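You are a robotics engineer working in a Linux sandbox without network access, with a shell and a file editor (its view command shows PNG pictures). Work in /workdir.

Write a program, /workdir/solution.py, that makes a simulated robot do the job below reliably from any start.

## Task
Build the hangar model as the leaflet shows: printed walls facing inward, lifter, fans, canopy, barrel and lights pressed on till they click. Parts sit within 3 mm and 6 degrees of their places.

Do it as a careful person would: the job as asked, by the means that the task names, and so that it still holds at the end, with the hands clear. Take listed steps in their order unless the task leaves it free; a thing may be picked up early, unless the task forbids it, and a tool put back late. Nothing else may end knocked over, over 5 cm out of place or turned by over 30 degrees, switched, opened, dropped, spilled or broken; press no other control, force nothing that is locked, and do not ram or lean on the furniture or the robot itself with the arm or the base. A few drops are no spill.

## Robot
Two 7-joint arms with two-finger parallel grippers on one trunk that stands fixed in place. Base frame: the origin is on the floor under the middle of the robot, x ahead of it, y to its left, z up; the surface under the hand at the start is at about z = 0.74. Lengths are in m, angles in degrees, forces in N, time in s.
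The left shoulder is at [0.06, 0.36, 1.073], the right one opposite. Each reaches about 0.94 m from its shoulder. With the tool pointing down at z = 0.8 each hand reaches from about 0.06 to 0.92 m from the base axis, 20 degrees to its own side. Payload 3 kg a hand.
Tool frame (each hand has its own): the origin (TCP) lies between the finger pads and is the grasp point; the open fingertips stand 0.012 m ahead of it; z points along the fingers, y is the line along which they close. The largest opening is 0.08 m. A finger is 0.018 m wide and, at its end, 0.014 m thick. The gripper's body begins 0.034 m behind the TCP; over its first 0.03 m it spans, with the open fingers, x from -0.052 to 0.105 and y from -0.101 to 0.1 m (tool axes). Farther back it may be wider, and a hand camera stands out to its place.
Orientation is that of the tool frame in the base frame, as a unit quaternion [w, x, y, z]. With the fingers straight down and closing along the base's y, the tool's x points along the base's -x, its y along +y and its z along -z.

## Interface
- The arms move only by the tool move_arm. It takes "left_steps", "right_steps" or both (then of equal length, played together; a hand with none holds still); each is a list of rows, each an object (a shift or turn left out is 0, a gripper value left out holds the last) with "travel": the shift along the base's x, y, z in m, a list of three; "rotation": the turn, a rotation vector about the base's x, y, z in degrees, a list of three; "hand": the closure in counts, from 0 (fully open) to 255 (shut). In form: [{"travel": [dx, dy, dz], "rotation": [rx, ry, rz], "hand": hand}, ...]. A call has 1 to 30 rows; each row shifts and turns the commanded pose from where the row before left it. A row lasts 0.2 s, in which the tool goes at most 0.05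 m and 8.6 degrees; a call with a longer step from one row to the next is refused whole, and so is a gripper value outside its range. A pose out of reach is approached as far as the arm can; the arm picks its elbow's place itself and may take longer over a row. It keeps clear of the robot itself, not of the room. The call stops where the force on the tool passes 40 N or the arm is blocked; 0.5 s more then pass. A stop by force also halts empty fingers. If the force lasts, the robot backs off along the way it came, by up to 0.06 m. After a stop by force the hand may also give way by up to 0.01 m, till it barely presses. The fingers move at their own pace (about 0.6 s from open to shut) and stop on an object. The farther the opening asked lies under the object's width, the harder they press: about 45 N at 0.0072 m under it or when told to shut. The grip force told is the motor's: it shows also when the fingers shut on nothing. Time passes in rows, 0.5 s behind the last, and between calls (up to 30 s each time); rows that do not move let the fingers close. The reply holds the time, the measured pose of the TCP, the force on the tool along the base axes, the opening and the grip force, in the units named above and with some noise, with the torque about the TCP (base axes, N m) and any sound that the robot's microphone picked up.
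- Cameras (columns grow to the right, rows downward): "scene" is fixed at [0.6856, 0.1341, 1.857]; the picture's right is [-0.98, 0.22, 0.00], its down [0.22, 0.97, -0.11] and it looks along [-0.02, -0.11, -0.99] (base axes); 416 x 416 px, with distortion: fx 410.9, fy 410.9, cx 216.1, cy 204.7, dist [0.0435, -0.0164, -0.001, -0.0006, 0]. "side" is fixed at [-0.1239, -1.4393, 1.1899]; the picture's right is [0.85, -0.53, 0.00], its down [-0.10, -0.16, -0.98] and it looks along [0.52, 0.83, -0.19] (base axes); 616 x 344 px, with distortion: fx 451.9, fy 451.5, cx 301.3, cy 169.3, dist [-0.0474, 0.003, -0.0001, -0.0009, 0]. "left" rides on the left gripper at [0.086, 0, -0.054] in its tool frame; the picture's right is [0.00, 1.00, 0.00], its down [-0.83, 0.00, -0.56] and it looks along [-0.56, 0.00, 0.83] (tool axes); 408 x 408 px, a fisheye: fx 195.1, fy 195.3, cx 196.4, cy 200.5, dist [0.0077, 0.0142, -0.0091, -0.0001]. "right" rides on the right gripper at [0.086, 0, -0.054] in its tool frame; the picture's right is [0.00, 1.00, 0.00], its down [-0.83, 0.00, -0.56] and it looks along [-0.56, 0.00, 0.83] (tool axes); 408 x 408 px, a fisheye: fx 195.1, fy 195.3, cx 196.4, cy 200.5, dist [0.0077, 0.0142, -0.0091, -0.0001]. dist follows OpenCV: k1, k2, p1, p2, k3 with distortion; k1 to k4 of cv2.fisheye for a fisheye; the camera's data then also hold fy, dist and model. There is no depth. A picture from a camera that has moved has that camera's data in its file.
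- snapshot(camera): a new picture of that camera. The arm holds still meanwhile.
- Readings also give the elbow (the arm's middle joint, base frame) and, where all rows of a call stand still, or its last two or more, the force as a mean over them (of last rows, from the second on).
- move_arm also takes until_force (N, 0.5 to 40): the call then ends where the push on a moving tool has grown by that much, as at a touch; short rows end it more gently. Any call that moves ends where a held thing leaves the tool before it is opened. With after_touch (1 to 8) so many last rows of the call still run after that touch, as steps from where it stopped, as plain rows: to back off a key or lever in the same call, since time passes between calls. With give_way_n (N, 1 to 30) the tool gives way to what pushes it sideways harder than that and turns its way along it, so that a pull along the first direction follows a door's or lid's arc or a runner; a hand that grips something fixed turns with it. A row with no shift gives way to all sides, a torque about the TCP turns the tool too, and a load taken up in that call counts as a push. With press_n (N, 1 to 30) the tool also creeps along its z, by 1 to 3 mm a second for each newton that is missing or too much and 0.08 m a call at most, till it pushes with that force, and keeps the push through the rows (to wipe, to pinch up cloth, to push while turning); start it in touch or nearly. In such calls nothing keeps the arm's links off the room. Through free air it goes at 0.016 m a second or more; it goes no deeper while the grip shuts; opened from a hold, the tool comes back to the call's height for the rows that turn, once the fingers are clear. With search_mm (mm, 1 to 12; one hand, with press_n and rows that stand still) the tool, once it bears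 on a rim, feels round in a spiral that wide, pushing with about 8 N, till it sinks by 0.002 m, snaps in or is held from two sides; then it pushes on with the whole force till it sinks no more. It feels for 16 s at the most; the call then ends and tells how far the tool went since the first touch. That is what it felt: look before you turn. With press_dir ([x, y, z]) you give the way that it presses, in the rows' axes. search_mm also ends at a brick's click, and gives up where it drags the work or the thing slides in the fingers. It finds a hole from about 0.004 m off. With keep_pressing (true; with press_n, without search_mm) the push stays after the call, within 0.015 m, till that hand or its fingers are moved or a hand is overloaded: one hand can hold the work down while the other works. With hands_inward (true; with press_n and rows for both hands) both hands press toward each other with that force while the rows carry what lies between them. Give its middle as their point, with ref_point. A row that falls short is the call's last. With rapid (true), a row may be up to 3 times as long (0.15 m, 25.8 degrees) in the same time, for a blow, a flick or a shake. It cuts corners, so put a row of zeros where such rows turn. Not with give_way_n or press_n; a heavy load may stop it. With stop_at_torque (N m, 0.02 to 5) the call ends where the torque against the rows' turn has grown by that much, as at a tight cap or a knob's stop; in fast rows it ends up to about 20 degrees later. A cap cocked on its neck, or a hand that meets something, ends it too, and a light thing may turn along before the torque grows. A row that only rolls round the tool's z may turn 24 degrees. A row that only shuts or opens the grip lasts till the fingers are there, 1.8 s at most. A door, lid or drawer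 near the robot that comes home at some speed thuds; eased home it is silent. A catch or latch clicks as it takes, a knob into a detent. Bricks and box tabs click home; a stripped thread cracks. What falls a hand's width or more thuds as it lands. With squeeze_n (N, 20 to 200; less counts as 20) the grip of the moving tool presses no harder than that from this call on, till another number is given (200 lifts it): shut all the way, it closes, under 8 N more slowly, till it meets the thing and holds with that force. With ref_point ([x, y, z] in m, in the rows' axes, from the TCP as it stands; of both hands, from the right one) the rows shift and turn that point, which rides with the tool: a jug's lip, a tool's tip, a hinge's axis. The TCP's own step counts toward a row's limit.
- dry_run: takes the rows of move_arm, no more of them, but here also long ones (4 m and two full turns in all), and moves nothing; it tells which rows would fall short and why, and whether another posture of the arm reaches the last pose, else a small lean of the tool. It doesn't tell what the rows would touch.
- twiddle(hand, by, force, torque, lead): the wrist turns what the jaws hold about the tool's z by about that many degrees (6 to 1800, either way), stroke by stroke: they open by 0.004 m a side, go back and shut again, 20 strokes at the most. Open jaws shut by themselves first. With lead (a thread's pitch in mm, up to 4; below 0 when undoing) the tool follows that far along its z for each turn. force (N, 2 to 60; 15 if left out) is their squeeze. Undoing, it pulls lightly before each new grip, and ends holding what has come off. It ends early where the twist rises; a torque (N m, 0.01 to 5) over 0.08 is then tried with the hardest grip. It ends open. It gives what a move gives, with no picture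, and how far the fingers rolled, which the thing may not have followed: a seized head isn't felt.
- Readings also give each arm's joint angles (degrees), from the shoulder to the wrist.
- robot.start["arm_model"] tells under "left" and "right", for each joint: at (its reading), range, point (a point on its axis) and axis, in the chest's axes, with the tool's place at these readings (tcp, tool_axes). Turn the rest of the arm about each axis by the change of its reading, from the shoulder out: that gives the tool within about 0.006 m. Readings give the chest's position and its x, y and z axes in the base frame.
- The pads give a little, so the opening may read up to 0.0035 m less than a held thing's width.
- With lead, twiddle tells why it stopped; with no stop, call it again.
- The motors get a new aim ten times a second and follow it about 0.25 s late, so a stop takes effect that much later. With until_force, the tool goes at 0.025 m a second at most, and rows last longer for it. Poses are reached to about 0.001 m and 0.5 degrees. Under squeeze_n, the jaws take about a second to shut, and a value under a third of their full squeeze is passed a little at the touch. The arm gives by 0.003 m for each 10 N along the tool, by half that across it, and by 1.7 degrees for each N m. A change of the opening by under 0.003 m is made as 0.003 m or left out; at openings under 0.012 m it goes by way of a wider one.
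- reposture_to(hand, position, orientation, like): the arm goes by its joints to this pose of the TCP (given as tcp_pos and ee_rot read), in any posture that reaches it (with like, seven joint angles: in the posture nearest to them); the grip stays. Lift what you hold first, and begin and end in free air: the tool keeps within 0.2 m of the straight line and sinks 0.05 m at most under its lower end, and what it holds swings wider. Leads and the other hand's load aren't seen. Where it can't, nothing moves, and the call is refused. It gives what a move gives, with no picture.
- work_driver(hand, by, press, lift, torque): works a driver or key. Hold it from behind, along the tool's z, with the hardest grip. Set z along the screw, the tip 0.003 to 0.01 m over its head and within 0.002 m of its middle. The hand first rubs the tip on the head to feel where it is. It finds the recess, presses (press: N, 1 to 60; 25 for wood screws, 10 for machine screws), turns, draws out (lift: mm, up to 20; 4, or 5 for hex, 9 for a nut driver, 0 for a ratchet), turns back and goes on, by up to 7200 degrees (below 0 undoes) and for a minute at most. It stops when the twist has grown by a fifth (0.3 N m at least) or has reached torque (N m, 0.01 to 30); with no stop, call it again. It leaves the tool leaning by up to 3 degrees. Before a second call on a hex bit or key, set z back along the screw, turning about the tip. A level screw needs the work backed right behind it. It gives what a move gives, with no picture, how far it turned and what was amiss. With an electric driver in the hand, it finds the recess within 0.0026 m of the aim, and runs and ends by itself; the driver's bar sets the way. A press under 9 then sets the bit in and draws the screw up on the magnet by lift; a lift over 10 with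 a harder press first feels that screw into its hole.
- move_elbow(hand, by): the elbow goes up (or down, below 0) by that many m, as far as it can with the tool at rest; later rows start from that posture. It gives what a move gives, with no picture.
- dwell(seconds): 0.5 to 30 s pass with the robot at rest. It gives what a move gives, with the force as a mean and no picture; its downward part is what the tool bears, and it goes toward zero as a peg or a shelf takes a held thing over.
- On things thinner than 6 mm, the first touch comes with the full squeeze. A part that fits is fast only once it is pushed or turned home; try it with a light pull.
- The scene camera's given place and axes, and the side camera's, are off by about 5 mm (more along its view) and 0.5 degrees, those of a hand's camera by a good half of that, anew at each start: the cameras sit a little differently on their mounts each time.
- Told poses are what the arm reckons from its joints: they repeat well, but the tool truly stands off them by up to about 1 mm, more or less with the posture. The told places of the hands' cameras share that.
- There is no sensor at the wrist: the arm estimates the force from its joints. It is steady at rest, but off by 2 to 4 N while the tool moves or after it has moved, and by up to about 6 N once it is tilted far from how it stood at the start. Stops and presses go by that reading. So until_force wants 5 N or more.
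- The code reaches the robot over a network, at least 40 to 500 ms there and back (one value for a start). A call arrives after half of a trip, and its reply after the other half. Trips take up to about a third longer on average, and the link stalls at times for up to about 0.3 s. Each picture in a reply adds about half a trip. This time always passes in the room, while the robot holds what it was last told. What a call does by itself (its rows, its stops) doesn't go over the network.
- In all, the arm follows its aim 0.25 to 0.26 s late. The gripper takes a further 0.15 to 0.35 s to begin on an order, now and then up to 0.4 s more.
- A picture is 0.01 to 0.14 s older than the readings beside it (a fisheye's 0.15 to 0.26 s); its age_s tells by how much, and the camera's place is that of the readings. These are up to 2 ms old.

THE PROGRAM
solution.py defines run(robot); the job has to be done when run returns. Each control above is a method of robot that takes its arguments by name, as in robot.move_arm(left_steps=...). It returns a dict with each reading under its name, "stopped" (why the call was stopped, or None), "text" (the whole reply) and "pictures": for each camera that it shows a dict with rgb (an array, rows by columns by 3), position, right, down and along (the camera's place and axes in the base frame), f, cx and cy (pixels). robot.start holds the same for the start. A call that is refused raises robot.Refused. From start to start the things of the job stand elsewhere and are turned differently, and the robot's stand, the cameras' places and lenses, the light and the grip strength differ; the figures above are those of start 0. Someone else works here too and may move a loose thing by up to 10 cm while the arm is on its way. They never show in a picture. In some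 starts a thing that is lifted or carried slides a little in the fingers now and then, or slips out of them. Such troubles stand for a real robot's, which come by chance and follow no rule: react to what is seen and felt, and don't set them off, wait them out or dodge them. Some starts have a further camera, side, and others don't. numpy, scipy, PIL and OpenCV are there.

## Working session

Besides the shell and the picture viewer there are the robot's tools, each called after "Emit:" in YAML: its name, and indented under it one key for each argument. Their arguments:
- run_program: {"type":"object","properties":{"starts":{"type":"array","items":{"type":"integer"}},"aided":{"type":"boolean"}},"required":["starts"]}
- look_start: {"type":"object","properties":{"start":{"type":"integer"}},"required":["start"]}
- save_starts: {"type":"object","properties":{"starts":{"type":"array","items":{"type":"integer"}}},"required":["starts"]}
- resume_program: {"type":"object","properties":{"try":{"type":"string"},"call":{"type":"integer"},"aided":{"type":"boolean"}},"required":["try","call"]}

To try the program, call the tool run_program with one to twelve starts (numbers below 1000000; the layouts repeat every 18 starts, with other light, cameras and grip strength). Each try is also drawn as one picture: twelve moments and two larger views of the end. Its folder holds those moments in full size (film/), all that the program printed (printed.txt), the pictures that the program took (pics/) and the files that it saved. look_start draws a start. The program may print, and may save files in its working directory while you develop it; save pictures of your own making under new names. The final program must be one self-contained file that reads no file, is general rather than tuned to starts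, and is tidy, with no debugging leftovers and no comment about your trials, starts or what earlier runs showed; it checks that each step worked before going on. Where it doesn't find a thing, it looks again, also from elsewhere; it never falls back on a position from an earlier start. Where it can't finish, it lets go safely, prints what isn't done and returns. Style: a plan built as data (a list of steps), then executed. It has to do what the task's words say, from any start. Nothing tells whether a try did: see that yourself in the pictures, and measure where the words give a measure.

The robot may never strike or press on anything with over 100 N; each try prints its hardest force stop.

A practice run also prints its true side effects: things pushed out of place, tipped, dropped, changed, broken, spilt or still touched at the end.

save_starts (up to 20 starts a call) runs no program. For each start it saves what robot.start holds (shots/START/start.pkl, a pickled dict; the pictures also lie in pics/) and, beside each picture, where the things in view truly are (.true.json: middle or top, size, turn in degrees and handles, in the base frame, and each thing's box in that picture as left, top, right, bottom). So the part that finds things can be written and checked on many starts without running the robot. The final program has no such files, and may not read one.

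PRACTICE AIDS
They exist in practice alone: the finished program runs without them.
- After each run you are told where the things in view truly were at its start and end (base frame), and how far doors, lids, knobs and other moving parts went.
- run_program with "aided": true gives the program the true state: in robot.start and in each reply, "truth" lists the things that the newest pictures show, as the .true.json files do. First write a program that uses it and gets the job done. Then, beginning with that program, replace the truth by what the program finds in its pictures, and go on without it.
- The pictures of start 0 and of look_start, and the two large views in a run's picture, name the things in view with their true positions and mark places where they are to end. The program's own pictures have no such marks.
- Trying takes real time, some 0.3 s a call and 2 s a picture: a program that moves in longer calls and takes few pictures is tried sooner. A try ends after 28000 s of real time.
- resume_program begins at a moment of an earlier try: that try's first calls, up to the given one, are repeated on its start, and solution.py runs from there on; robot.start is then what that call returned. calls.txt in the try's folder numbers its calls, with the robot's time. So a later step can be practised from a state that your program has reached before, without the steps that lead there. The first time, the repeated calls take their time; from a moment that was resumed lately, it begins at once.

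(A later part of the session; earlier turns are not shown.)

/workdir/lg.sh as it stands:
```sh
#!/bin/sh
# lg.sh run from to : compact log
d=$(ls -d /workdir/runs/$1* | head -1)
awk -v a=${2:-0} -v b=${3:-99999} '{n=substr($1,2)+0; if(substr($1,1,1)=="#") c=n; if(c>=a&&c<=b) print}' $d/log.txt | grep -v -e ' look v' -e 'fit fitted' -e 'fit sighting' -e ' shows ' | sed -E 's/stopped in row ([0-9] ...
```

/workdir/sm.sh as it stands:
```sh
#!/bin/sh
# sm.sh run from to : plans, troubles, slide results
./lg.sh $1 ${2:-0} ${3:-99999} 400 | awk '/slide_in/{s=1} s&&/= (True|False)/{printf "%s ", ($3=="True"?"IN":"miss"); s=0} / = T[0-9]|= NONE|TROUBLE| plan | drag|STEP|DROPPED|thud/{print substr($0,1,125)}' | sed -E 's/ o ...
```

```bash
cd /workdir && ./sm.sh 033_start97 330 640
```

```text
#330 STEP 8 pillar(0, 60, 0) clock 697
#339 plan pillar(541.7 74.0 750.0 y37.0 t0.0) (723.1 8.6 765.5 y-89.9 t0.3) next_transfer
#341 = T1.7 left(541.7 74.0 815.5 y-143.0 t0.0) c0.7 > left(723.2 8.9 831.0 y-179.9 t0.3) c0.8 True 0.2s
IN #358 STEP 9 pillar(95, 60, 0) clock 752
#367 plan pillar(523.1 388.1 749.9 y57.5 t0.0) (723.1 -85.9 766.0 y-89.8 t0.2) next_transfer
#369 = T3.6 left(522.1 386.5 817.3 y-122.5 t10.0) c1.0 > left(721.3 -85.7 833.3 y-179.7 t9.9) c1.6 True 0.6s
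IN #387 STEP 10 door wall(47.5, 60, 0) clock 814
#396 plan door wall(646.1 283.8 755.5 y-89.9 t0.0) (722.2 -38.1 765.5 y-89.8 t0.2) next_transfer
#398 = T2.3 left(646.1 283.8 817.5 y90.1 t0.0) c0.7 > left(722.4 -38.1 827.5 y90.2 t0.2) c1.5 True 0.1s
#407 . l 18 [ 75.72 -322.04 87.94] -> [673.9 168.6 931. ] F [0.6, -0.6, -1.4].0 thud STOP8 the held thing left the tool; 
#407 TROUBLE the left arm: STOP8 the held thing left the tool; the commanded pose is now the measured one
#425 plan door wall(661.6 211.2 753.6 y-85.2 t36.7) poses next_transfer
#427 = T6.0 left(698.6 210.2 803.3 y94.8 t36.7) c5.2 > left(645.4 284.1 815.6 y-89.7 t0.1) c0.8 True 1.1s
#431 TROUBLE the left arm: STOP14 force
#443 plan door wall(661.1 211.7 753.0 y-85.4 t37.1) poses next_transfer
#445 = T8.3 left(698.6 191.1 798.7 y100.6 t36.8) c5.5 > left(646.0 264.4 814.7 y90.2 t10.0) c1.5 True 1.2s
#449 TROUBLE the left arm: STOP12 force
#461 plan door wall(661.2 211.4 753.6 y-85.4 t36.8) poses next_transfer
#463 = T7.5 left(698.4 209.9 803.3 y94.6 t36.8) c6.2 > left(646.2 283.6 817.8 y-90.0 t0.1) c1.3 True 1.2s
#467 TROUBLE the left arm: STOP13 force
#479 plan door wall(661.3 211.5 753.8 y-85.6 t36.8) poses next_transfer
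#481 = T8.5 left(698.3 209.8 803.5 y94.4 t36.8) c6.7 > left(646.3 283.8 817.9 y90.0 t0.1) c1.7 True 1.2s
#485 TROUBLE the left arm: STOP15 force
#497 plan door wall(660.5 211.4 753.2 y-86.3 t37.1) poses next_transfer
#499 = T9.0 left(696.4 209.3 800.6 y93.7 t37.1) c7.2 > left(646.0 283.6 815.0 y-89.8 t0.1) c1.8 True 1.3s
#503 TROUBLE the left arm: STOP13 force
#515 plan door wall(660.6 211.2 753.6 y-86.2 t37.0) poses next_transfer
#517 = T9.8 left(697.6 189.9 799.3 y99.7 t36.6) c6.0 > left(645.9 264.2 814.9 y90.2 t10.1) c2.5 True 0.9s
#521 TROUBLE the left arm: STOP13 force
#533 plan door wall(660.7 211.4 753.6 y-86.5 t37.0) poses next_transfer
#535 = T9.9 left(696.4 209.4 801.1 y93.5 t37.0) c8.2 > left(645.3 284.4 812.7 y90.3 t0.1) c1.7 True 1.2s
#539 TROUBLE the left arm: STOP14 force
#551 plan door wall(660.7 211.8 753.5 y-86.7 t37.1) poses next_transfer
#553 = T11.0 left(696.5 209.4 801.0 y93.3 t37.1) c8.7 > left(646.1 284.7 813.9 y90.1 t0.0) c2.2 True 1.2s
#557 TROUBLE the left arm: STOP13 force
#569 plan door wall(660.3 211.5 753.1 y-86.7 t37.2) poses next_transfer
#571 = T11.5 left(696.2 209.3 800.4 y93.3 t37.2) c9.3 > left(646.2 283.7 815.1 y-89.8 t0.1) c2.3 True 1.8s
#575 TROUBLE the left arm: STOP13 force
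#587 plan door wall(659.9 211.9 753.0 y-87.0 t37.4) poses next_transfer
#587 plan door wall(659.9 211.9 753.0 y-87.0 t37.4) poses drag
#589 = T16.5 left(723.2 227.5 766.9 y90.0 t15.0) c1.2 > left(665.3 212.0 766.9 y90.0 t15.0) c1.2 False 2.9s
#589 drag door wall(659.9 211.9 753.0 y-87.0 t37.4) T16.5 left(723.2 227.5 766.9 y90.0 t15.0) c1.2 > left(665.3 212.0 766
#614 plan door wall(668.8 205.3 762.7 y-108.0 t89.4) poses next_transfer
#616 = T12.7 left(633.5 206.4 775.0 y72.2 t2.8) c0.8 > left(576.7 209.7 766.4 y-180.0 t15.0) c1.0 False 0.5s
#640 plan door wall(571.1 174.5 751.5 y180.0 t90.0) poses next_transfer
```

```bash
cd /workdir && cat src/p6_plan.py
```

```text
# ---------------------------------------------------------------- room for the hand

TABLE_HALF_WIDTH, TABLE_BEHIND, TABLE_IN_FRONT = 0.62, 0.37, 0.42


class Relief:
    """The height of everything on the table. Beyond the table's sides and back, nothing may go."""
    CELL = 1.5 * MM

    def __init__(self, middle, things):
        self.origin, self.front = middle[:2] - (0.55, TABLE_HALF_WIDTH), middle[0] - TABLE_IN_FRONT + 0.04
        self.grid = ground_grid((self.origin[0], middle[0] + TABLE_BEHIND),
                                (self.origin[1], middle[1] + TABLE_HALF_WIDTH), 0, self.CELL)
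        heights = np.full(self.grid.shape[:2], TABLE_Z, np.float32)
        heights[-1] = heights[:, 0] = heights[:, -1] = 2
        for thing in things:
            for solid in thing.kind.shape.solids:
                i, j = self.cells(apply(thing.pose, solid.corners))
                patch = np.s_[max(i.min() - 1, 0):i.max() + 2, max(j.min() - 1, 0):j.max() + 2]
                normals = solid.normals @ thing.pose[:3, :3].T
                rise = np.where(np.abs(normals[:, 2]) < 1e-6, 1e-6, normals[:, 2])
                offsets = solid.offsets + self.CELL / 2 * np.linalg.norm(normals[:, :2], axis=1)
                cuts = (offsets - (self.grid[patch] - thing.pose[:3, 3]) @ normals.T) / rise
                top, bottom = cuts[..., rise > 0].min(-1), cuts[..., rise < 0].max(-1)
                heights[patch] = np.maximum(heights[patch], np.where(top > bottom, top, 0))
        self.maps = {0: heights}

    def cells(self, points):
        index = np.int32((points[..., :2] - self.origin) / self.CELL + 0.5)
        return tuple(np.clip(index[..., k], 0, self.grid.shape[k] - 1) for k in (0, 1))

    def clearance(self, points, margin):
        """How high the lowest of the points stands over all that is within the margin (mm) of it sideways."""
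        if margin not in self.maps:
            size = 2 * round(margin * MM / self.CELL) + 1
            self.maps[margin] = cv2.dilate(self.maps[0], cv2.getStructuringElement(cv2.MORPH_ELLIPSE, (size, size)))
        return (points[..., 2] - self.maps[margin][self.cells(points)]).min(-1)

    def crowding(self, tool, hold):
        """A cost for how little room the hand has here, and how far the fingers may open."""
        body = apply(tool, BODY_POINTS)
        if self.clearance(body, 3) < 3 * MM or self.clearance(body, 21) < -0.2:
            return np.inf, None
        cost = 1.5 * (self.clearance(body, 7) < 5 * MM) + 0.4 * (self.clearance(body, 15) < 10 * MM)
        cost += 0.6 * (self.clearance(apply(tool, SIGHT_LINE), 1.5) < 0)
        options = [(np.inf, None)]
        for opening in hold.openings:
            fingers, extra = apply(tool, finger_points(hold.width, opening)), 0.5 * (opening < hold.width + 10 * MM)
            free = self.clearance(fingers, 1.5)
            if free > 0.8 * MM:
                extra += 0.3 * (free < 2 * MM) + (self.clearance(fingers, 4.5) < 0.8 * MM)
                options.append((cost + extra, opening))
        return min(options, key=lambda option: option[0])


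# ---------------------------------------------------------------- choosing grasps

@dataclass(eq=False)
class Hold:
    """A way to hold a kind of part: the part's pose in the tool's axes. In a low one the fingertips skim the ground."""
    grasp: np.ndarray
    width: float
    openings: list
    cost: float
    low: bool = False


def pinches(shape):
    """A lying wall is taken between its top and bottom edges, with the very ends of the fingers."""
    for face, yaw, x, pitch in itertools.product((90, -90), (0, 180), (0, 20, -20), (15, 0, -15, -40, -45, -49)):
        tool = pose(shape.centre) @ turn(X, face) @ turn(Z, yaw) @ fingertips_at((X * x + Z / 2) * MM, 0, pitch)
        yield Hold(inverse(tool), 2 * shape.centre[2], [FULL_OPENING], abs(x) / 60, True)


@cache
def holds_for(kind):
    holds = list(pinches(kind.shape)) if kind in WALLS else []
    for grip, sign, angle, back in itertools.product(kind.grips, (1, -1), range(0, 360, 10), (0, 2.5, 5, 7, 9)):
        y, z = sign * grip.axis, -X if grip.axis[2] else -Z
        tool = pose(np.array(grip.point) * MM, np.c_[np.cross(y, z), y, z]) @ turn(Y, angle)
        tool = tool @ pose(-Z * (PAD_CENTRE + back * MM))
        if (len(kind.ups) == 1 or grip.axis[2]) and abs(wrapped(angle)) > 30:
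            continue
        openings = [opening for opening in np.minimum((grip.width + np.array([16, 8])) * MM, FULL_OPENING)
                    if kind.shape.distance(apply(tool, finger_points(opening))).min() > 2.5 * MM]
        points = apply(tool, np.vstack([BODY_POINTS, finger_points((grip.width + 4) * MM)]))
        points = points[np.linalg.norm(points - kind.shape.centre, axis=1) < kind.shape.radius + 5 * MM]
        if openings and (kind.shape.distance(points) > 1 * MM).all():
            holds.append(Hold(inverse(tool), grip.width * MM, openings, grip.cost + 0.006 * back ** 2))
    return holds


@dataclass
class Stance:
    """An arm at a part: the part's pose as the hold counts it, and how far the fingers open there."""
    cost: float
    arm: Arm = None
    hold: Hold = None
    part: np.ndarray = None
    opening: float = None

    @property
    def tool(self):
        return self.part @ inverse(self.hold.grasp)


NO_STANCE = Stance(np.inf)


@dataclass
class Transfer:
    """One carry of a part. The cost counts the carries that have to follow it, too."""
    cost: float
    pick: Stance = None
    place: Stance = None
    final: bool = False


NO_TRANSFER = Transfer(np.inf)


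def cheapest(options, otherwise):
    return min(options, key=lambda option: option.cost, default=otherwise)


class Planner:
    """Finds how to bring a part to its goal, setting it down on the way to take it anew where needed.

    The goal is a place in the model, or else several stopping places, where the tool may lean more.
    Doubts are extra costs for stances that have failed, each as (arm, tool pose, cost)."""

    def __init__(self, arms, relief, floor, kind, goal, doubts):
        self.arms, self.relief, self.floor, self.kind, self.doubts = arms, relief, floor, kind, doubts
        self.goals, self.most_lean = goal @ kind.symmetries[:kind.fold], 31 if goal.ndim == 2 else MOST_LEAN
        self.holds = holds_for(kind)
        self.tools = np.array([inverse(hold.grasp) for hold in self.holds])
        self.finals, self.known = {}, {}

    def doubt(self, arm, tool):
        return sum(cost for other, T, cost in self.doubts if arm is other and np.less(gap(tool, T), (0.02, 15)).all())

    def stance(self, arm, hold, parts):
        """The best of these equal poses of the part to hold it at."""
        tools, best = parts @ inverse(hold.grasp), NO_STANCE
        strains = arm.strain(tools) + 3 * np.abs(tools[:, 2, 1])
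        for k in np.argsort(strains):
            if strains[k] >= best.cost or abs(tools[k, 2, 1]) > 0.6:
                break
            if self.relief.clearance(arm.joint_points(tools[k]), 15) < 5 * MM:
                continue
            crowding, opening = self.relief.crowding(tools[k], hold)
            cost = strains[k] + crowding + self.doubt(arm, tools[k])
            if cost < best.cost and arm.at_ease(tools[k]):
                best = Stance(cost, arm, hold, parts[k], opening)
        return best

    def candidates(self, T):
        """The equal poses of a part at rest, and the holds that come at it from above, the most upright first."""
        if self.kind.fold == ROUND and abs(T[2, 2]) < 0.99:
            T = T @ turn(Z, heading(T[2]))
        parts = T @ self.kind.symmetries
        rising = np.einsum("pi,hij->phj", parts[:, 2, :3], self.tools[:, :3, :3])
        downward = np.where(np.abs(rising[..., 1]) < (0.1 if self.kind.fold == ROUND else 0.6), -rising[..., 2], 0)
        downward = downward.max(0)
        return parts, [self.holds[k] for k in np.argsort(-downward, kind="stable") if downward[k] > 0.55]

    def direct(self, T):
        parts, holds = self.candidates(T)
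        best = NO_TRANSFER
        for hold, arm in itertools.product(holds, self.arms):
            lean = np.degrees(np.arccos(np.clip(-self.goals[:, 2, :3] @ hold.grasp[2, :3], -1, 1).max()))
            if lean > self.most_lean or hold.cost + lean / 15 + 1 > best.cost:
                continue
            if (arm, hold) not in self.finals:
                self.finals[arm, hold] = self.stance(arm, hold, self.goals)
            place = self.finals[arm, hold]
            cost = hold.cost + lean / 15 + place.cost
            if cost + 0.4 < best.cost:
                pick = self.stance(arm, hold, parts)
                best = cheapest([best, Transfer(cost + pick.cost, pick, place, True)], None)
        return best

    def ways_down(self, hold):
        """For each side that the part can be set down on from this hold: a cost, its pose at release and at rest."""
        shape, ways = self.kind.shape, {}
        hand = apply(inverse(hold.grasp), np.vstack([HAND.corners, WRIST.corners]))
        fingers = apply(inverse(hold.grasp), finger_points(hold.width))
        closing, outward = hold.grasp[1, :3], -hold.grasp[2, :3]
        for name, up in enumerate((Z, X, -X, Y, -Y)[:1 if len(self.kind.ups) == 1 else 5]):
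            if abs(up @ closing) > 0.1 or up @ outward < 0.3:
                continue
            rest = swung(pose(-shape.centre), swing_onto(up, Z), np.zeros(3))
            for tilt in [0] if self.kind in WALLS else (0, 10) if self.kind is PILLAR else (0, 10, 20):
                T = swung(rest, np.radians(tilt) * unit(swing_onto(rest[:3, :3] @ outward, Z)), np.zeros(3))
                lows = [apply(T, points)[:, 2].min() for points in (shape.corners, fingers, hand)]
                drop = max(0.5 * MM, lows[0] - lows[1] + 1.2 * MM, lows[0] - lows[2] + 5.2 * MM)
                lean = np.degrees(np.arccos(min(1, T[2, :3] @ outward)))
                cost = tilt / 15 + drop / (4 * MM) + lean / 40
                if drop < 4 * MM and lean < 52 and cost < ways.get(name, [np.inf])[0]:
                    ways[name] = cost, shifted(T, Z * (drop - lows[0])), rest
        return ways

    def spots(self, near):
        """Free places to set the part down on, with room round them."""
        places, spots = self.relief.grid[150:-130:14, 100:-100:14].reshape(-1, 3).copy(), []
        places[:, 2] = self.floor.height(places)
        disc = np.vstack([circle(r, 0) for r in np.arange(2, min(self.kind.shape.radius / MM + 12, 80), 8)]) * MM
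        places = places[self.vacant(places[:, None] + disc)]
        costs = np.linalg.norm(places - near, axis=1) + np.linalg.norm(places - self.goals[0, :3, 3], axis=1)
        for radius in (50, 80, 110):
            costs += np.minimum(-self.relief.clearance(places[:, None] + circle(radius, 0) * MM, 15), 0.03) * 5
        for k in np.argsort(costs):
            if len(spots) < 8 and all(np.linalg.norm(places[k] - spot) > 0.1 for spot in spots):
                spots.append(places[k])
        return spots

    def vacant(self, points):
        """Whether a patch of bare table or bare mat lies under the points."""
        floor = self.floor.height(points)
        flat = np.concatenate([points[..., :2], floor[..., None]], -1)
        return ((np.ptp(floor, axis=-1) == 0) & (floor.max(-1) < PLATE_Z - 5 * MM)
                & (self.relief.clearance(flat, 7) > -MM) & (points[..., 0].min(-1) > self.relief.front))

    def by_stages(self, T, stages, spots, onward):
        """The best first carry of a way that sets the part down so many times, then goes on as onward says."""
        if not stages:
            return onward(T)
        (parts, holds), options, best = self.candidates(T), {}, NO_TRANSFER
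        for hold, arm in itertools.product(holds, self.arms):
            if hold not in self.known:
                self.known[hold] = self.ways_down(hold)
            for name, (cost, release, rest) in self.known[hold].items():
                if hold.cost + cost + 0.4 < options.get((arm, name), [np.inf])[0]:
                    pick = self.stance(arm, hold, parts)
                    if hold.cost + cost + pick.cost < options.get((arm, name), [np.inf])[0]:
                        options[arm, name] = hold.cost + cost + pick.cost, name, pick, release, rest
        for cost, name, pick, release, rest in options.values():
            for (k, spot), yaw in itertools.product(enumerate(spots), range(0, 360, 45)):
                frame = pose(spot) @ turn(Z, yaw)
                if cost + 0.1 * k + 1.4 > best.cost or not self.vacant(apply(frame @ rest, self.kind.shape.skin)):
                    continue
                place = self.stance(pick.arm, pick.hold, (frame @ release)[None])
                if cost + place.cost + 0.1 * k + 1 < best.cost:
                    key = stages, name, k, yaw % (360 // self.kind.fold) if name == 0 else yaw
                        lying = self.floor.lowered(self.kind.shape.corners, frame @ rest)
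                        self.known[key] = self.by_stages(lying, stages - 1, spots, onward).cost
                    best = cheapest([best, Transfer(cost + place.cost + 0.1 * k + self.known[key], pick, place)], None)
        return best

    def next_transfer(self, T):
        """A wall topples easily, so it is set down on the way only where it has to be."""
        best = self.direct(T)
        if best.cost == np.inf or (best.cost > EASY_COST and self.kind not in WALLS):
            spots = self.spots(T[:3, 3])
            best = cheapest([best, self.by_stages(T, 1, spots, self.direct)], None)
            if best.cost == np.inf:
                best = self.by_stages(T, 2, spots[:4], self.direct)
        return best

    def aside(self, T):
        """A carry that only takes the part out of the way."""
        spots = [spot for spot in self.spots(T[:3, 3]) if np.linalg.norm(spot - T[:3, 3]) > 0.15]
        return self.by_stages(T, 1, spots, lambda _: Transfer(1))

    def push(self, point):
        """A stance with the shut fingertips on the point."""
        hold = Hold(inverse(fingertips_at(np.zeros(3))), 0, [0], 0)
        turns = np.array([pose(point) @ turn(Z, yaw) for yaw in range(0, 360, 10)])
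        return cheapest([self.stance(arm, hold, turns) for arm in self.arms], None)

    def hemmed_in(self, T, spots):
        """A cost for how hard the part is to grip there, how much stands round it and how far the open is."""
        (parts, holds), centre, grip = self.candidates(T), apply(T, self.kind.shape.centre), 10
        for hold, arm in itertools.product(holds, self.arms):
            if grip > 2:
                grip = min(grip, hold.cost + self.stance(arm, hold, parts).cost)
        around = np.vstack([circle(radius, 12) for radius in (30, 50, 70, 90)]) * MM + centre
        far = min([np.linalg.norm(centre - spot) for spot in spots], default=0)
        return grip + 10 * np.mean(self.relief.clearance(around[:, None], 7) < 0) + 15 * far

    def drag(self, T):
        """For a part with no room to be gripped: a stroke toward the open, with the fingertips on it or behind it."""
        skin, best = apply(T, self.kind.shape.skin), NO_TRANSFER
        middle, top = skin.mean(0), skin[skin[:, 2] > skin[:, 2].max() - MM]
        long = np.linalg.svd(top - top.mean(0), full_matrices=False)[2][0]
        on_top = [(abs(k), top.mean(0) + long * np.ptp(top @ long) * k) for k in (0, -0.35, 0.35)]
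        core, spots = skin - unit(skin - middle) * (3 * MM, 3 * MM, 0), self.spots(middle)[:2]
        for angle, length in itertools.product(range(0, 360, 15), (0.06, 0.11)):
            ahead, across = turn(Z, angle)[:3, :2].T
            way, strip = ahead * length, skin[np.abs((skin - middle) @ across) < 0.015]
            snagged = np.mean(self.relief.clearance(core[:, None] + np.linspace(0.1 * way, 1.1 * way, 11), 0) < -2 * MM)
            if snagged > 0.1:
                continue
            cost = 50 * snagged + 10 * length + self.hemmed_in(shifted(T, way), spots)
            behind = middle + ahead * (((strip - middle) @ ahead).min() - 0.02)
            behind[2] += 3 * MM - self.relief.clearance(np.linspace(behind, behind + way, 12), 15)
            points = on_top * (self.kind not in WALLS) + [(3, behind)] * int(behind[2] < strip[:, 2].max() + MM)
            for extra, point in points:
                start = self.stroke(point, way, point is behind) if cost + extra + 0.5 < best.cost else NO_STANCE
                if cost + extra + start.cost < best.cost:
                    best = Transfer(cost + extra + start.cost, start, replace(start, part=shifted(start.part, way)))
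        return best

    def stroke(self, point, way, low):
        """A stance with the shut fingertips at the point, from which the hand has room to go that way."""
        best, hand = NO_STANCE, np.vstack([BODY_POINTS, finger_points(0)])
        tried = sum(gap(fingertips_at(point), T)[0] < 0.015 for _, T, _ in self.doubts)
        for pitch, yaw, arm in itertools.product((0, 15, -15, -30), range(0, 360, 15), self.arms):
            tools = np.array([fingertips_at(point + way * share, yaw, pitch) for share in np.linspace(0, 1, 12)])
            cost = arm.strain(tools).max() + self.doubt(arm, tools[0]) + 4 * tried
            if (cost < best.cost and self.relief.clearance(apply(tools, hand), 3).min() > 2.5 * MM
                    and arm.at_ease(tools[0]) and arm.at_ease(tools[-1])):
                best = Stance(cost, arm, Hold(np.eye(4), 0, [0], 0, low), tools[0], 0)
        return best


EASY_COST = 4.5
```

```bash
cd /workdir && for r in 033_start91 033_start97 033_start101 033_start102; do echo "== $r"; ./sm.sh $r 380 9999 | grep -E "TROUBLE|STEP|DROPPED|plan .*wall|IN " | cut -c1-150 | sed -E 's/(miss ){3,}/missN /g' | awk 'NR<=45'; done | cut -c1-130 | head -120
```

```text
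== 033_start91
#384 STEP 8 pillar(0, 60, 0) clock 823
IN #415 STEP 9 pillar(95, 60, 0) clock 892
IN #471 STEP 10 door wall(47.5, 60, 0) clock 1012
#480 plan door wall(646.0 185.2 755.9 y-90.0 t0.0) (723.0 -137.0 765.6 y-90.0 t0.2) next_transfer
IN #505 STEP 11 pipe wall(-95, 12.5, 0) clock 1087
#514 plan pipe wall(698.0 184.9 756.0 y-90.0 t0.1) (675.3 4.9 765.5 y-0.1 t0.0) next_transfer
#527 DROPPED
#547 plan pipe wall(685.5 110.1 751.5 y-52.3 t90.0) poses next_transfer
#574 plan pipe wall(406.8 132.3 741.5 y89.8 t90.0) poses next_transfer
missN #687 TROUBLE the pipe wall doesn't go home
#708 plan pipe wall(408.3 132.5 741.5 y89.8 t90.0) poses next_transfer
missN #825 TROUBLE the pipe wall doesn't go home
#846 plan pipe wall(474.2 133.0 741.5 y-90.0 t90.0) poses next_transfer
missN #963 TROUBLE the pipe wall doesn't go home
#984 plan pipe wall(406.1 132.7 741.5 y90.1 t90.0) poses next_transfer
missN #1113 TROUBLE the pipe wall doesn't go home
#1134 plan pipe wall(474.6 132.6 741.3 y-89.8 t89.9) poses next_transfer
missN #1243 TROUBLE the pipe wall doesn't go home
#1264 plan pipe wall(474.2 130.7 741.5 y-90.1 t90.0) poses next_transfer
miss miss IN #1324 plan pipe wall(648.6 150.8 796.4 y-5.5 t90.0) poses next_transfer
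IN #1357 plan pipe wall(647.1 183.7 755.0 y-88.5 t0.0) (675.5 5.1 765.1 y0.0 t0.1) next_transfer
IN #1381 STEP 12 window wall(-47.5, 60, 0) clock 3064
#1390 plan window wall(750.6 185.0 755.9 y-88.4 t0.0) (723.9 -42.8 765.5 y-89.9 t0.1) next_transfer
IN #1413 STEP 13 base(0, 0, 0) clock 3134
#1442 STEP 14 rail(0, 12.5, 70) clock 3195
IN #1473 STEP 15 light(95, 60, 80) clock 3262
IN #1505 STEP 16 light(-95, -35, 80) clock 3322
IN 
== 033_start97
IN #387 STEP 10 door wall(47.5, 60, 0) clock 814
#396 plan door wall(646.1 283.8 755.5 y-89.9 t0.0) (722.2 -38.1 765.5 y-89.8 t0.2) next_transfer
#407 TROUBLE the left arm: STOP8 the held thing left the tool; the commanded pose is now the measured one
#425 plan door wall(661.6 211.2 753.6 y-85.2 t36.7) poses next_transfer
#431 TROUBLE the left arm: STOP14 force
#443 plan door wall(661.1 211.7 753.0 y-85.4 t37.1) poses next_transfer
#449 TROUBLE the left arm: STOP12 force
#461 plan door wall(661.2 211.4 753.6 y-85.4 t36.8) poses next_transfer
#467 TROUBLE the left arm: STOP13 force
#479 plan door wall(661.3 211.5 753.8 y-85.6 t36.8) poses next_transfer
#485 TROUBLE the left arm: STOP15 force
#497 plan door wall(660.5 211.4 753.2 y-86.3 t37.1) poses next_transfer
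#503 TROUBLE the left arm: STOP13 force
#515 plan door wall(660.6 211.2 753.6 y-86.2 t37.0) poses next_transfer
#521 TROUBLE the left arm: STOP13 force
#533 plan door wall(660.7 211.4 753.6 y-86.5 t37.0) poses next_transfer
#539 TROUBLE the left arm: STOP14 force
#551 plan door wall(660.7 211.8 753.5 y-86.7 t37.1) poses next_transfer
#557 TROUBLE the left arm: STOP13 force
#569 plan door wall(660.3 211.5 753.1 y-86.7 t37.2) poses next_transfer
#575 TROUBLE the left arm: STOP13 force
#587 plan door wall(659.9 211.9 753.0 y-87.0 t37.4) poses next_transfer
#587 plan door wall(659.9 211.9 753.0 y-87.0 t37.4) poses drag
#614 plan door wall(668.8 205.3 762.7 y-108.0 t89.4) poses next_transfer
#640 plan door wall(571.1 174.5 751.5 y180.0 t90.0) poses next_transfer
#654 TROUBLE the left arm: STOP24 the held thing left the tool; the commanded pose is now the measured one
#672 plan door wall(596.1 217.4 760.5 y154.2 t83.2) poses next_transfer
#684 TROUBLE the left arm: STOP6 the held thing left the tool; the commanded pose is now the measured one
#702 plan door wall(593.2 210.2 760.0 y159.2 t84.6) poses next_transfer
#728 plan door wall(358.5 122.6 741.5 y135.0 t90.0) poses next_transfer
#741 TROUBLE the left arm: STOP7 the held thing left the tool; the commanded pose is now the measured one
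#759 plan door wall(381.3 54.1 741.5 y135.9 t90.0) poses next_transfer
missN #876 TROUBLE the door wall doesn't go home
#899 plan door wall(384.4 55.5 741.5 y135.2 t90.0) poses next_transfer
IN #939 plan door wall(623.3 246.6 765.2 y-0.3 t88.4) poses next_transfer
#967 plan door wall(359.2 26.3 780.4 y47.4 t89.9) poses next_transfer
IN #996 plan door wall(644.7 281.9 756.1 y90.4 t0.1) (723.0 -38.8 765.1 y-90.0 t0.3) next_transfer
missN #1074 TROUBLE the door wall doesn't go home
IN #1098 plan door wall(645.2 277.9 755.8 y90.0 t0.4) (722.8 -38.7 765.1 y-90.2 t0.3) next_transfer
IN #1120 STEP 11 pipe wall(-95, 12.5, 0) clock 2855
#1129 plan pipe wall(695.6 284.5 756.9 y-89.5 t5.9) (674.9 104.0 765.2 y0.2 t0.2) next_transfer
IN #1153 STEP 12 window wall(-47.5, 60, 0) clock 2928
#1162 plan window wall(748.9 285.3 755.7 y-89.1 t0.0) (723.1 55.9 765.4 y-89.7 t0.3) next_transfer
#1175 DROPPED
#1193 plan window wall(668.5 178.6 751.5 y91.4 t90.0) poses next_transfer
== 033_start101
IN #465 STEP 10 door wall(47.5, 60, 0) clock 1025
#475 plan door wall(646.0 235.6 756.3 y-89.9 t0.0) (723.5 -87.3 765.4 y-89.9 t0.2) next_transfer
IN #496 STEP 11 pipe wall(-95, 12.5, 0) clock 1092
#505 plan pipe wall(698.0 235.8 756.2 y-89.9 t0.1) (675.5 55.6 765.9 y0.1 t0.1) next_transfer
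#518 DROPPED
#538 plan pipe wall(686.7 130.1 756.1 y-34.3 t78.2) poses next_transfer
#538 plan pipe wall(686.7 130.1 756.1 y-34.3 t78.2) poses drag
#557 TROUBLE the pipe wall isn't where it was
#611 plan pipe wall(641.4 140.8 752.1 y-30.8 t85.3) poses next_transfer
#611 plan pipe wall(641.4 140.8 752.1 y-30.8 t85.3) poses drag
#630 plan pipe wall(538.8 156.4 751.5 y-44.3 t90.0) poses next_transfer
#657 plan pipe wall(572.3 125.9 751.5 y-0.0 t90.0) poses next_transfer
#689 plan pipe wall(606.6 160.9 790.8 y-79.2 t89.9) poses next_transfer
missN #796 TROUBLE the pipe wall doesn't go home
#817 plan pipe wall(608.5 159.6 790.7 y86.4 t89.9) poses next_transfer
missN #925 TROUBLE the pipe wall doesn't go home
#953 plan pipe wall(610.3 116.5 759.2 y89.7 t88.5) poses next_transfer
#965 TROUBLE the left arm: STOP4 the held thing left the tool; the commanded pose is now the measured one
#985 plan pipe wall(630.5 111.7 759.7 y88.3 t88.7) poses next_transfer
#1012 plan pipe wall(470.8 78.8 741.5 y134.9 t90.0) poses next_transfer
#1050 plan pipe wall(480.9 139.6 741.5 y90.2 t90.0) poses next_transfer
#1088 plan pipe wall(481.0 9.6 741.6 y-90.1 t90.0) poses next_transfer
#1116 plan pipe wall(480.7 33.8 780.6 y-78.3 t90.0) poses next_transfer
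missN #1234 TROUBLE the pipe wall doesn't go home
#1265 plan pipe wall(479.2 -10.5 741.5 y-90.4 t90.0) poses next_transfer
#1280 TROUBLE the right arm: STOP20 the held thing left the tool; the commanded pose is now the measured one
#1302 plan pipe wall(310.5 -40.2 741.5 y-35.9 t90.0) poses next_transfer
#1317 TROUBLE the left arm: STOP5 the held thing left the tool; the commanded pose is now the measured one
#1335 plan pipe wall(288.4 -71.6 741.5 y-33.6 t90.0) poses next_transfer
#1366 plan pipe wall(339.8 -89.0 780.4 y-156.8 t89.9) poses next_transfer
#1400 plan pipe wall(386.3 -26.0 741.5 y-45.0 t90.0) poses next_transfer
#1430 plan pipe wall(361.1 -5.5 780.7 y142.0 t89.9) poses next_transfer
#1442 TROUBLE the right arm: STOP18 the held thing left the tool; the commanded pose is now the measured one
#1462 plan pipe wall(331.3 11.1 741.5 y-66.5 t90.0) poses next_transfer
#1490 plan pipe wall(340.5 58.2 780.9 y-97.1 t90.0) poses next_transfer
missN #1597 TROUBLE the pipe wall doesn't go home
#1616 plan pipe wall(344.8 51.9 780.8 y-177.1 t90.0) poses next_transfer
missN #1725 TROUBLE the pipe wall doesn't go home
#1744 plan pipe wall(345.3 53.1 780.8 y39.0 t90.0) poses next_transfer
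missN #1849 TROUBLE the pipe wall doesn't go home
#1850 TROUBLE the left arm: STOP14 the held thing left the tool; the commanded pose is now the measured one
== 033_start102
IN #434 STEP 10 door wall(47.5, 60, 0) clock 953
#443 plan door wall(646.5 185.1 756.2 y-90.0 t0.0) (723.3 -137.5 765.0 y-90.0 t0.2) next_transfer
```

```bash
cd /workdir && cat src/z_debug.py | head -140; cat t55.py t62.py
```

```text
# ================= development only
import pickle, time, traceback, sys, io
np.set_printoptions(precision=2, suppress=True, linewidth=200)
RESUME = None
ONLY = globals().get("ONLY")
DROP = globals().get("DROP")
LOG, VIEWS, DBG = [], [], dict(calls=0, truth=None, clock=0, depth=0)
KINDS = {k.name: k for k in [MAT, BASE, LEAFLET, HOLDER, *WALLS, *KIT]}
SHAPES = {**{k.name: k.shape for k in KINDS.values()}, "post": POST_SHAPE, "palm": PALM, "f1": FINGERS[1], "f2": FINGERS[-1]}
def log(*a): LOG.append("#%d %s" % (DBG["calls"], "  " * DBG["depth"]) + " ".join(str(x) for x in a))
def P(T): return "(%.1f %.1f %.1f y%.1f t%.1f)" % (*T[:3, 3] / MM, heading(T[:3, 0]), np.degrees(np.arccos(np.clip(abs(T[2, 2]), -1, 1))))
def TW(A, B): t = twist_between(A, B); return "[%.2f %.2f %.2f | %.2f %.2f %.2f]" % (*t[:3] / MM, *np.degrees(t[3:]))
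def S(x):
    if isinstance(x, np.ndarray): return P(x) if x.shape == (4, 4) else "poses" if x.ndim > 2 else str(x / MM)
    if isinstance(x, Arm): return x.hand
    if isinstance(x, Thing): return x.kind.name + P(x.pose)
    if isinstance(x, Step): return x.kind.name + str(x.at)
    if isinstance(x, Kind): return x.name
    if isinstance(x, Stance): return "%s%s c%.1f op%.0f" % (x.arm.hand, P(x.tool), x.cost, x.opening / MM) if x.arm else "none"
    if isinstance(x, Transfer): return "T%.1f %s > %s %s" % (x.cost, S(x.pick), S(x.place), x.final) if x.pick else "NONE"
    if isinstance(x, View): return "v%d" % x.n
    if isinstance(x, (list, tuple)): return "[" + " ".join(S(y) for y in x[:6]) + "]"
    if callable(x): return x.__name__
    if isinstance(x, float): return "%.4g" % x
    return str(x)
class Pk(pickle.Pickler):
    def persistent_id(self, o):
        if isinstance(o, Kind): return ("kind", o.name)
        if isinstance(o, Shape): return ("shape", next(n for n, s in SHAPES.items() if s is o))
        if isinstance(o, Spy): return ("robot", 0)
        if isinstance(o, type) and o.__name__ in globals() and o.__module__ == __name__: return ("class", o.__name__)
def dump(o, path):
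    with open(path, "wb") as f: Pk(f).dump(o)
def load(path, robot=None):
    class Un(pickle.Unpickler):
        def persistent_load(self, p): return {"kind": KINDS, "shape": SHAPES, "robot": {0: robot}, "class": globals()}[p[0]][p[1]]
    return Un(open(path, "rb")).load()
def _vstate(v):
    d = {k: x for k, x in v.__dict__.items() if k not in ("rgb", "evidences")}; return d
def _vset(v, d):
    v.__dict__.update(d); v.evidences = {}
    v.rgb = cv2.GaussianBlur(np.float32(cv2.imdecode(d["png"], 1)), (0, 0), 0.7)
View.__getstate__, View.__setstate__ = _vstate, _vset
def _vcopy(v): w = View.__new__(View); w.__dict__.update(v.__dict__); return w
View.__copy__ = _vcopy
class Spy:
    def __init__(self, robot): self._r = robot; self.start = robot.start; self.Refused = robot.Refused
    def __getattr__(self, name):
        def call(**kw):
            r = getattr(self._r, name)(**kw); DBG["calls"] += 1
            if name == "snapshot": DBG["truth"] = r.get("truth"); DBG["pic"] = r["pictures"][kw["camera"]]
            elif name == "dry_run":
                if "fall short" in r["text"]: log("dry", r["text"][:200])
            else:
                h = kw.get("hand") or ("left" if "left_steps" in kw else "right"); rows = kw.get(h + "_steps", []); DBG["clock"] = r["clock"]
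                d = np.sum([x.get("travel", [0, 0, 0]) for x in rows], 0) / MM
                log(".", h[0], name[:4], len(rows), d, *[f"{k}={v}" for k, v in kw.items() if "steps" not in k], *["hand=%d" % x["hand"] for x in rows[:1] if "hand" in x], "->", np.array(r[h + "_tcp_pos"]) / MM,
                    "F", r[h + "_ft_force"], "op%.1f" % (r[h + "_opening"] / MM), "ELBOW%s" % r[h + "_elbow"] if abs(r[h + "_elbow"][1]) > 0.42 or r[h + "_elbow"][2] < 1.03 else "", r.get("heard") or "", (r["stopped"] or "")[:110])
            return r
        return call
def trace(cls, name):
    f = getattr(cls, name, None)
    if f is None: return
    def g(self, *a, **k):
        log(name, *map(S, a)); DBG["depth"] += 1; t0 = time.process_time()
        try: r = f(self, *a, **k)
        except Trouble as e:
            if not getattr(e, "told", 0):
                e.told = 1; log("TROUBLE", e); print("#%d trouble: %s" % (DBG["calls"], e)); dump(DBG["builder"], "trouble%d.pkl" % DBG["calls"])
            raise
        finally: DBG["depth"] -= 1
        if r is not None: log("=", S(r), "%.1fs" % (time.process_time() - t0))
        return r
    setattr(cls, name, g)
_look = Arm.look
def look(self, *a):
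    v = _look(self, *a); v.n, v.call, v.truth, v.hand = len(VIEWS), DBG["calls"], DBG["truth"], self.hand
    v.png = cv2.imencode(".png", np.uint8(DBG["pic"]["rgb"]))[1]; v.tag = sys._getframe(1).f_code.co_name
    b = DBG["builder"].bench; v.things = [(t.kind, t.pose.copy(), t.built) for t in b.things(self.load)] if b else []
    v.held = (self.load.kind, self.grasp.copy()) if self.load else None
    VIEWS.append(_vstate(v)); log("look v%d" % v.n); return v
Arm.look = look
_fit = fit_edges
def fit_edges(views, shape, T, *a, **k):
    R, share = _fit(views, shape, T, *a, **k); who = sys._getframe(1).f_code.co_name
    if DBG.get("builder") and who not in ("judged", "refits", "resting_pose", "fitted", "<listcomp>", "<genexpr>", "calibrate", "find_base", "fallen_fits", "follow_wall", "sighting"):
        log("fit", who, next((n for n, s in SHAPES.items() if s is shape), "?"), P(R), TW(T, R), "%.2f" % share)
    return R, share
for _n in "resting_pose twist_of press_home draw_nearer put_aside survey search study plan pick set_down fit insert let_go calibrate free_hands slide_in make_room drag look_at_base".split(): trace(Builder, _n)
for _n in "follow find_missing shows".split(): trace(Bench, _n)
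_sl = Builder.sight_load
def sight_load(self, arm, view, *a):
    g = arm.grasp; r = _sl(self, arm, view, *a); log("load v%d" % view.n, TW(inverse(g), inverse(arm.grasp)), r); return r
Builder.sight_load = sight_load
_init = Builder.__init__
def init(self, robot):
    DBG["builder"] = self
    if RESUME:
        self.__dict__.update(load("/workdir/" + RESUME, robot).__dict__); self.survey = lambda: None
        DBG["calls"] = int(RESUME.split("_")[-1][:-4])
        del PLAN[:int(RESUME.split("state")[1].split("_")[0])]
    else: _init(self, robot)
    if ONLY: PLAN[:] = [ALL[k] for k in ONLY]
    if DROP in ("random", "one"):
        rng = np.random.default_rng(int(1e4 * sum(robot.start["left_tcp_pos"]) + robot.start["pictures"]["scene"]["rgb"].sum()))
        globals()["DROP"] = {k.name: (rng.uniform(0.05, 0.85), 0) for k in (WALLS if DROP == "random" else [WALLS[rng.integers(3)]])}
Builder.__init__ = init
_do, ALL = Builder.do, list(PLAN)
def do(self, step):
    self.__dict__.pop("survey", None)
    k = next(i for i, s in enumerate(ALL) if s is step); dump(self, "state%d_%d.pkl" % (k, DBG["calls"]))
    if k == 0: log("PARTS", *["\n      " + S(t) for t in self.bench.things()])
    log("STEP", k, S(step), "clock %.0f" % DBG["clock"]); return _do(self, step) or bool(ONLY)
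Builder.do = do
_fit2 = Builder.fit
def fit2(self, step, stance):
    if DROP and step.kind.name in DROP:
        f, dz = DROP.pop(step.kind.name); arm = stance.arm
        A, B = raised(arm.aim, 0.93 + dz), raised(stance.tool, 0.93 + dz); ps = arm.between(A, B, 0.003)
        arm.move(A, ps[int(f * (len(ps) - 1))]); arm.grip(0.02); arm.grip(0); log("DROPPED"); raise Trouble("dropped")
    return _fit2(self, step, stance)
Builder.fit = fit2
_run = run
def run(robot):
    t0 = time.time()
    try: _run(Spy(robot))
    except Exception: log(traceback.format_exc()); print(traceback.format_exc()[-250:])
    finally:
        open("log.txt", "w").write("\n".join(LOG)); [dump(VIEWS[k:k + 100], "views%s.pkl" % (k // 100 or "")) for k in range(0, len(VIEWS), 100)]
        if DBG.get("builder"): dump(DBG["builder"], "end.pkl")
        print("calls", DBG["calls"], "views", len(VIEWS), "clock", DBG["clock"], "real %.0f cpu %.0f" % (time.time() - t0, time.process_time()))
exec(open('rv.py').read())
import sys
V=Views(sys.argv[1])
n=0
for k in range(len(V)):
    r=V.raw[k]
    if r['held'] and r['held'][0] is KINDS[sys.argv[2]+' wall'] and r['tag']=='sight':
        n+=1
        if n%int(sys.argv[3]): continue
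        t=[t for t in r['truth'] if sys.argv[2] in t['name']]; h=[t for t in r['truth'] if 'holder' in t['name']]
        T=r['tool']@r['held'][1]; c=apply(T,PIPE_WALL.shape.centre)
        print(k,r['call'],np.round(c/MM,1),'lean %.1f'%np.degrees(np.arcsin(T[2,1])),[(x['centre'],x['yaw'],x['tilt'],x['foot_top_z']) for x in t],[x['centre'] for x in h])
save([whole(V[int(k)],500,label='v'+k) for k in sys.argv[4:]],2)
# t62.py run wall : true states at studies and in hand
exec(open('rv.py').read())
import sys,re
r,name=sys.argv[1],sys.argv[2]
V=Views(r); last=None; out=[]
L=open(rundir(r)+'/log.txt').read(); st=[(int(m[1]),m[2]) for m in re.finditer(r'#(\d+) +STEP \d+ (\w+)',L)]+[(99999,'')]
a,b=[(x[0],y[0]) for x,y in zip(st,st[1:]) if x[1]==name][0]
ev=[(int(m[1]),m[2]) for m in re.finditer(r'#(\d+) +(TROUBLE|drag|put_aside|insert)',L)]
for k,d in enumerate(V.raw):
    tr=[t for t in (d['truth'] or []) if name in t['name']]
    if tr:
        t=tr[0]; s="%s(%.0f %.0f y%.0f t%d z%.0f+%.0f)"%('H' if d['held'] else '',t['centre'][0]/MM,t['centre'][1]/MM,t['yaw'],t['tilt'],t['foot_top_z'][0]/MM,np.ptp(t['foot_top_z'])/MM)
        if s!=last and d['tag']!='sight': ev.append((d['call'],'v%d'%k+s))
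        last=s
print(r,name,' '.join('#%d %s'%e for e in sorted(ev) if a<=e[0]<=b))
```

```bash
cd /workdir && ./lg.sh 033_start97 990 1030 200 | grep -v standing_fits
```

```text
#990 . l 4 [0. 0. 0.] hand=0 -> [ 519.5 359.7 1132.9] F [-0.4, -0.2, -0.3] op80.0 
#991 . l 24 [ 153.26 -161.78 -264.32] -> [672.5 198. 868.5] F [-0.1, 1.6, 3.6] op80.0 
#993 . l 11 [ 20.98 160.44 0. ] -> [693.6 358.3 868.4] F [0.7, -1.0, 1.6] op80.0 
#995 . l 27 [-54.94 -96.73 0. ] -> [639.1 262.1 868.5] F [2.2, 0.4, 1.6] op80.0 
#996 follow door wall(644.9 282.9 756.5 y90.2 t0.1) [v263 v264 v265]
#996 = True 5.6s
#996 = True 0.1s
#996 = True 0.2s
#996 plan door wall(644.7 281.9 756.1 y90.4 t0.1) (723.0 -38.8 765.1 y-90.0 t0.3) next_transfer
#998 = T3.8 left(644.7 261.9 824.6 y-89.6 t0.1) c0.8 op19 > left(723.1 -18.6 833.5 y90.0 t0.3) c1.9 op19 True 0.6s
#998 pick door wall(644.7 281.9 756.1 y90.4 t0.1) left(644.7 261.9 824.6 y-89.6 t0.1) c0.8 op19
#999 . l 4 [0. 0. 0.] hand=194 -> [639.1 262.1 868.5] F [2.3, 0.4, 1.8] op18.7 
#1000 . l 30 [ 4.83 -0.07 -3.54] -> [644.8 261.5 865.8] F [1.8, 1.1, 1.1] op18.7 
#1001 . l 9 [ 0.86 -0.01 -0.63] -> [645.9 262.1 865.4] F [0.7, 0.4, 1.8] op18.7 
#1002 resting_pose door wall(644.7 281.9 756.1 y90.4 t0.1) (644.7 281.9 756.1 y90.4 t0.1) [v266]
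#1002 = True 0.1s
#1002 = (644.4 281.8 756.1 y90.6 t0.1) 0.2s
#1003 . l 17 [ -1.34 -0.36 -37.81] uf=11 -> [644.8 261.3 827.4] F [1.4, 0.0, 1.4] op18.7 
#1004 . l 4 [-0.24 0.44 -2.81] -> [644.5 262.3 825. ] F [1.0, 0.4, 1.7] op18.7 
#1005 resting_pose door wall(644.7 281.9 756.1 y90.4 t0.1) (644.4 281.8 756.1 y90.6 t0.1) [v266 v267]
#1005 = True 0.1s
#1005 = (644.5 281.8 755.9 y90.5 t0.1) 0.4s
#1006 . l 4 [0. 0. 0.] hand=255 -> [644.7 262.3 825.1] F [1.0, 0.5, 1.7] op2.3 
#1007 . l 6 [ 0. 0. 25.] -> [644.4 262.2 849.8] F [1.1, -0.7, 2.0] op2.3 
#1007 fit door wall(47.5, 60, 0) left(723.1 -18.6 833.5 y90.0 t0.3) c1.9 op19
#1007 insert left(723.1 -18.6 833.5 y90.0 t0.3) c1.9 op19 base(662.9 8.7 765.0 y-90.0 t0.3) 0.07 [(0.0 0.0 0.0 y0.0 t0.0) (0.0 0.0 0.0 y0.0 t0.0) (1.3 0.0 0.0 y0.0 t0.0) (-1.3 0.0 0.0 y0.0 t0.0) (0.0 
#1008 . l 30 [ 79.99 -281.02 88.2 ] -> [724.5 -18.6 937.9] F [0.8, 1.7, 0.7] op2.3 
#1009 . l 1 [0. 0. 0.] -> [724.5 -18.6 937.9] F [0.8, 1.6, 0.7] op2.3 
#1010 . l 3 [ 0. 0. -11.07] uf=12 -> [724.7 -18.9 926.5] F [1.8, 0.9, 1.8] op2.3 
#1011 load v268 [-0.00 0.01 -0.02 | 0.01 -0.00 0.01] True
#1011 fit measure base (662.2 8.7 764.8 y-89.9 t0.2) [-0.02 -0.70 -0.29 | 0.14 0.05 0.08] 0.66
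#1012 . l 9 [ -0.83 0.04 -14.14] uf=11 -> [723.9 -18.5 912.8] F [0.6, 1.2, 2.0] op2.3 
#1013 load v269 [-0.00 0.03 0.01 | -0.00 -0.03 0.00] True
#1013 fit measure base (662.1 8.8 765.1 y-89.9 t0.1) [-0.14 -0.15 0.33 | -0.03 0.05 -0.02] 0.67
#1013 slide_in left (722.1 -38.6 765.1 y-89.9 t0.1) 0.07 False
#1014 . l 7 [-1.56 -0.53 -6.55] uf=11 -> [722.7 -19.4 906.2] F [0.6, 0.1, 2.0] op2.3 
#1015 . l 9 [-0.32 0.33 0.04] uf=11 -> [722.1 -18.9 906.4] F [1.7, -0.6, 2.0] op2.3 
#1016 . l 27 [ 0. 0. -80.15] uf=8 -> [722.5 -19.5 905.5] F [1.5, 0.1, 2.4] op2.3 STOP4 force
#1016 = False 0.0s
#1017 . l 6 [ 0. 0. 16.73] -> [721.8 -18.8 921.6] F [0.8, -0.6, -1.0] op2.3 
#1018 load v270 [-0.00 0.03 0.01 | -0.04 -0.04 0.00] True
#1018 fit measure base (662.4 9.0 765.3 y-89.9 t0.2) [-0.18 0.34 0.22 | 0.02 -0.08 0.03] 0.67
#1019 . l 8 [ 2.15 0.57 -9.73] uf=11 -> [724.3 -18.5 912.5] F [2.0, -0.8, 1.9] op2.3 
#1020 load v271 [0.01 -0.03 -0.00 | 0.02 0.00 -0.01] True
#1020 fit measure base (662.2 8.9 765.3 y-89.9 t0.1) [0.12 -0.20 0.03 | -0.01 0.12 -0.04] 0.64
#1020 slide_in left (722.3 -38.6 765.4 y-89.9 t0.1) 0.07 False
#1021 . l 7 [-1.78 -0.51 -6.01] uf=11 -> [722. -19. 906.7] F [1.9, -0.1, 2.4] op2.3 
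#1022 . l 9 [ 0.46 -0.01 -0.19] uf=11 -> [722.4 -18.8 905.9] F [1.7, 0.5, 3.1] op2.3 
#1023 . l 27 [ 0. 0. -79.41] uf=8 -> [723.5 -19.5 905.5] F [2.1, 1.1, 2.9] op2.3 STOP4 force
#1023 = False 0.0s
#1024 . l 6 [ 0. 0. 16.98] -> [722.9 -19. 921.7] F [1.5, 0.0, -0.5] op2.3 
#1025 load v272 [-0.00 0.04 0.00 | -0.01 0.01 0.00] True
#1025 fit measure base (662.2 8.8 765.3 y-89.9 t0.2) [0.10 -0.05 -0.07 | 0.03 -0.11 0.03] 0.66
#1026 . l 8 [ 1.06 0.3 -9.99] uf=11 -> [724.6 -18. 912.2] F [1.5, -0.3, 2.7] op2.3 
#1027 load v273 [0.00 -0.03 0.00 | 0.02 0.01 0.01] True
#1027 fit measure base (662.4 9.0 765.1 y-89.9 t0.2) [-0.22 0.22 -0.19 | -0.01 0.03 -0.00] 0.66
#1027 slide_in left (722.5 -39.7 765.2 y-89.9 t0.2) 0.07 False
#1028 . l 8 [-1.89 -2.15 -5.89] uf=11 -> [722.7 -21.2 906.6] F [1.6, -0.2, 4.2] op2.3 
#1029 . l 9 [ 0. 0.95 -0.27] uf=11 -> [722.5 -19.9 905.5] F [1.2, 1.0, 2.7] op2.3 
#1030 . l 27 [ 0. 0. -79.19] uf=8 -> [723.1 -20.4 905.3] F [0.8, 1.2, 2.8] op2.3 STOP4 force
#1030 = False 0.0s
```

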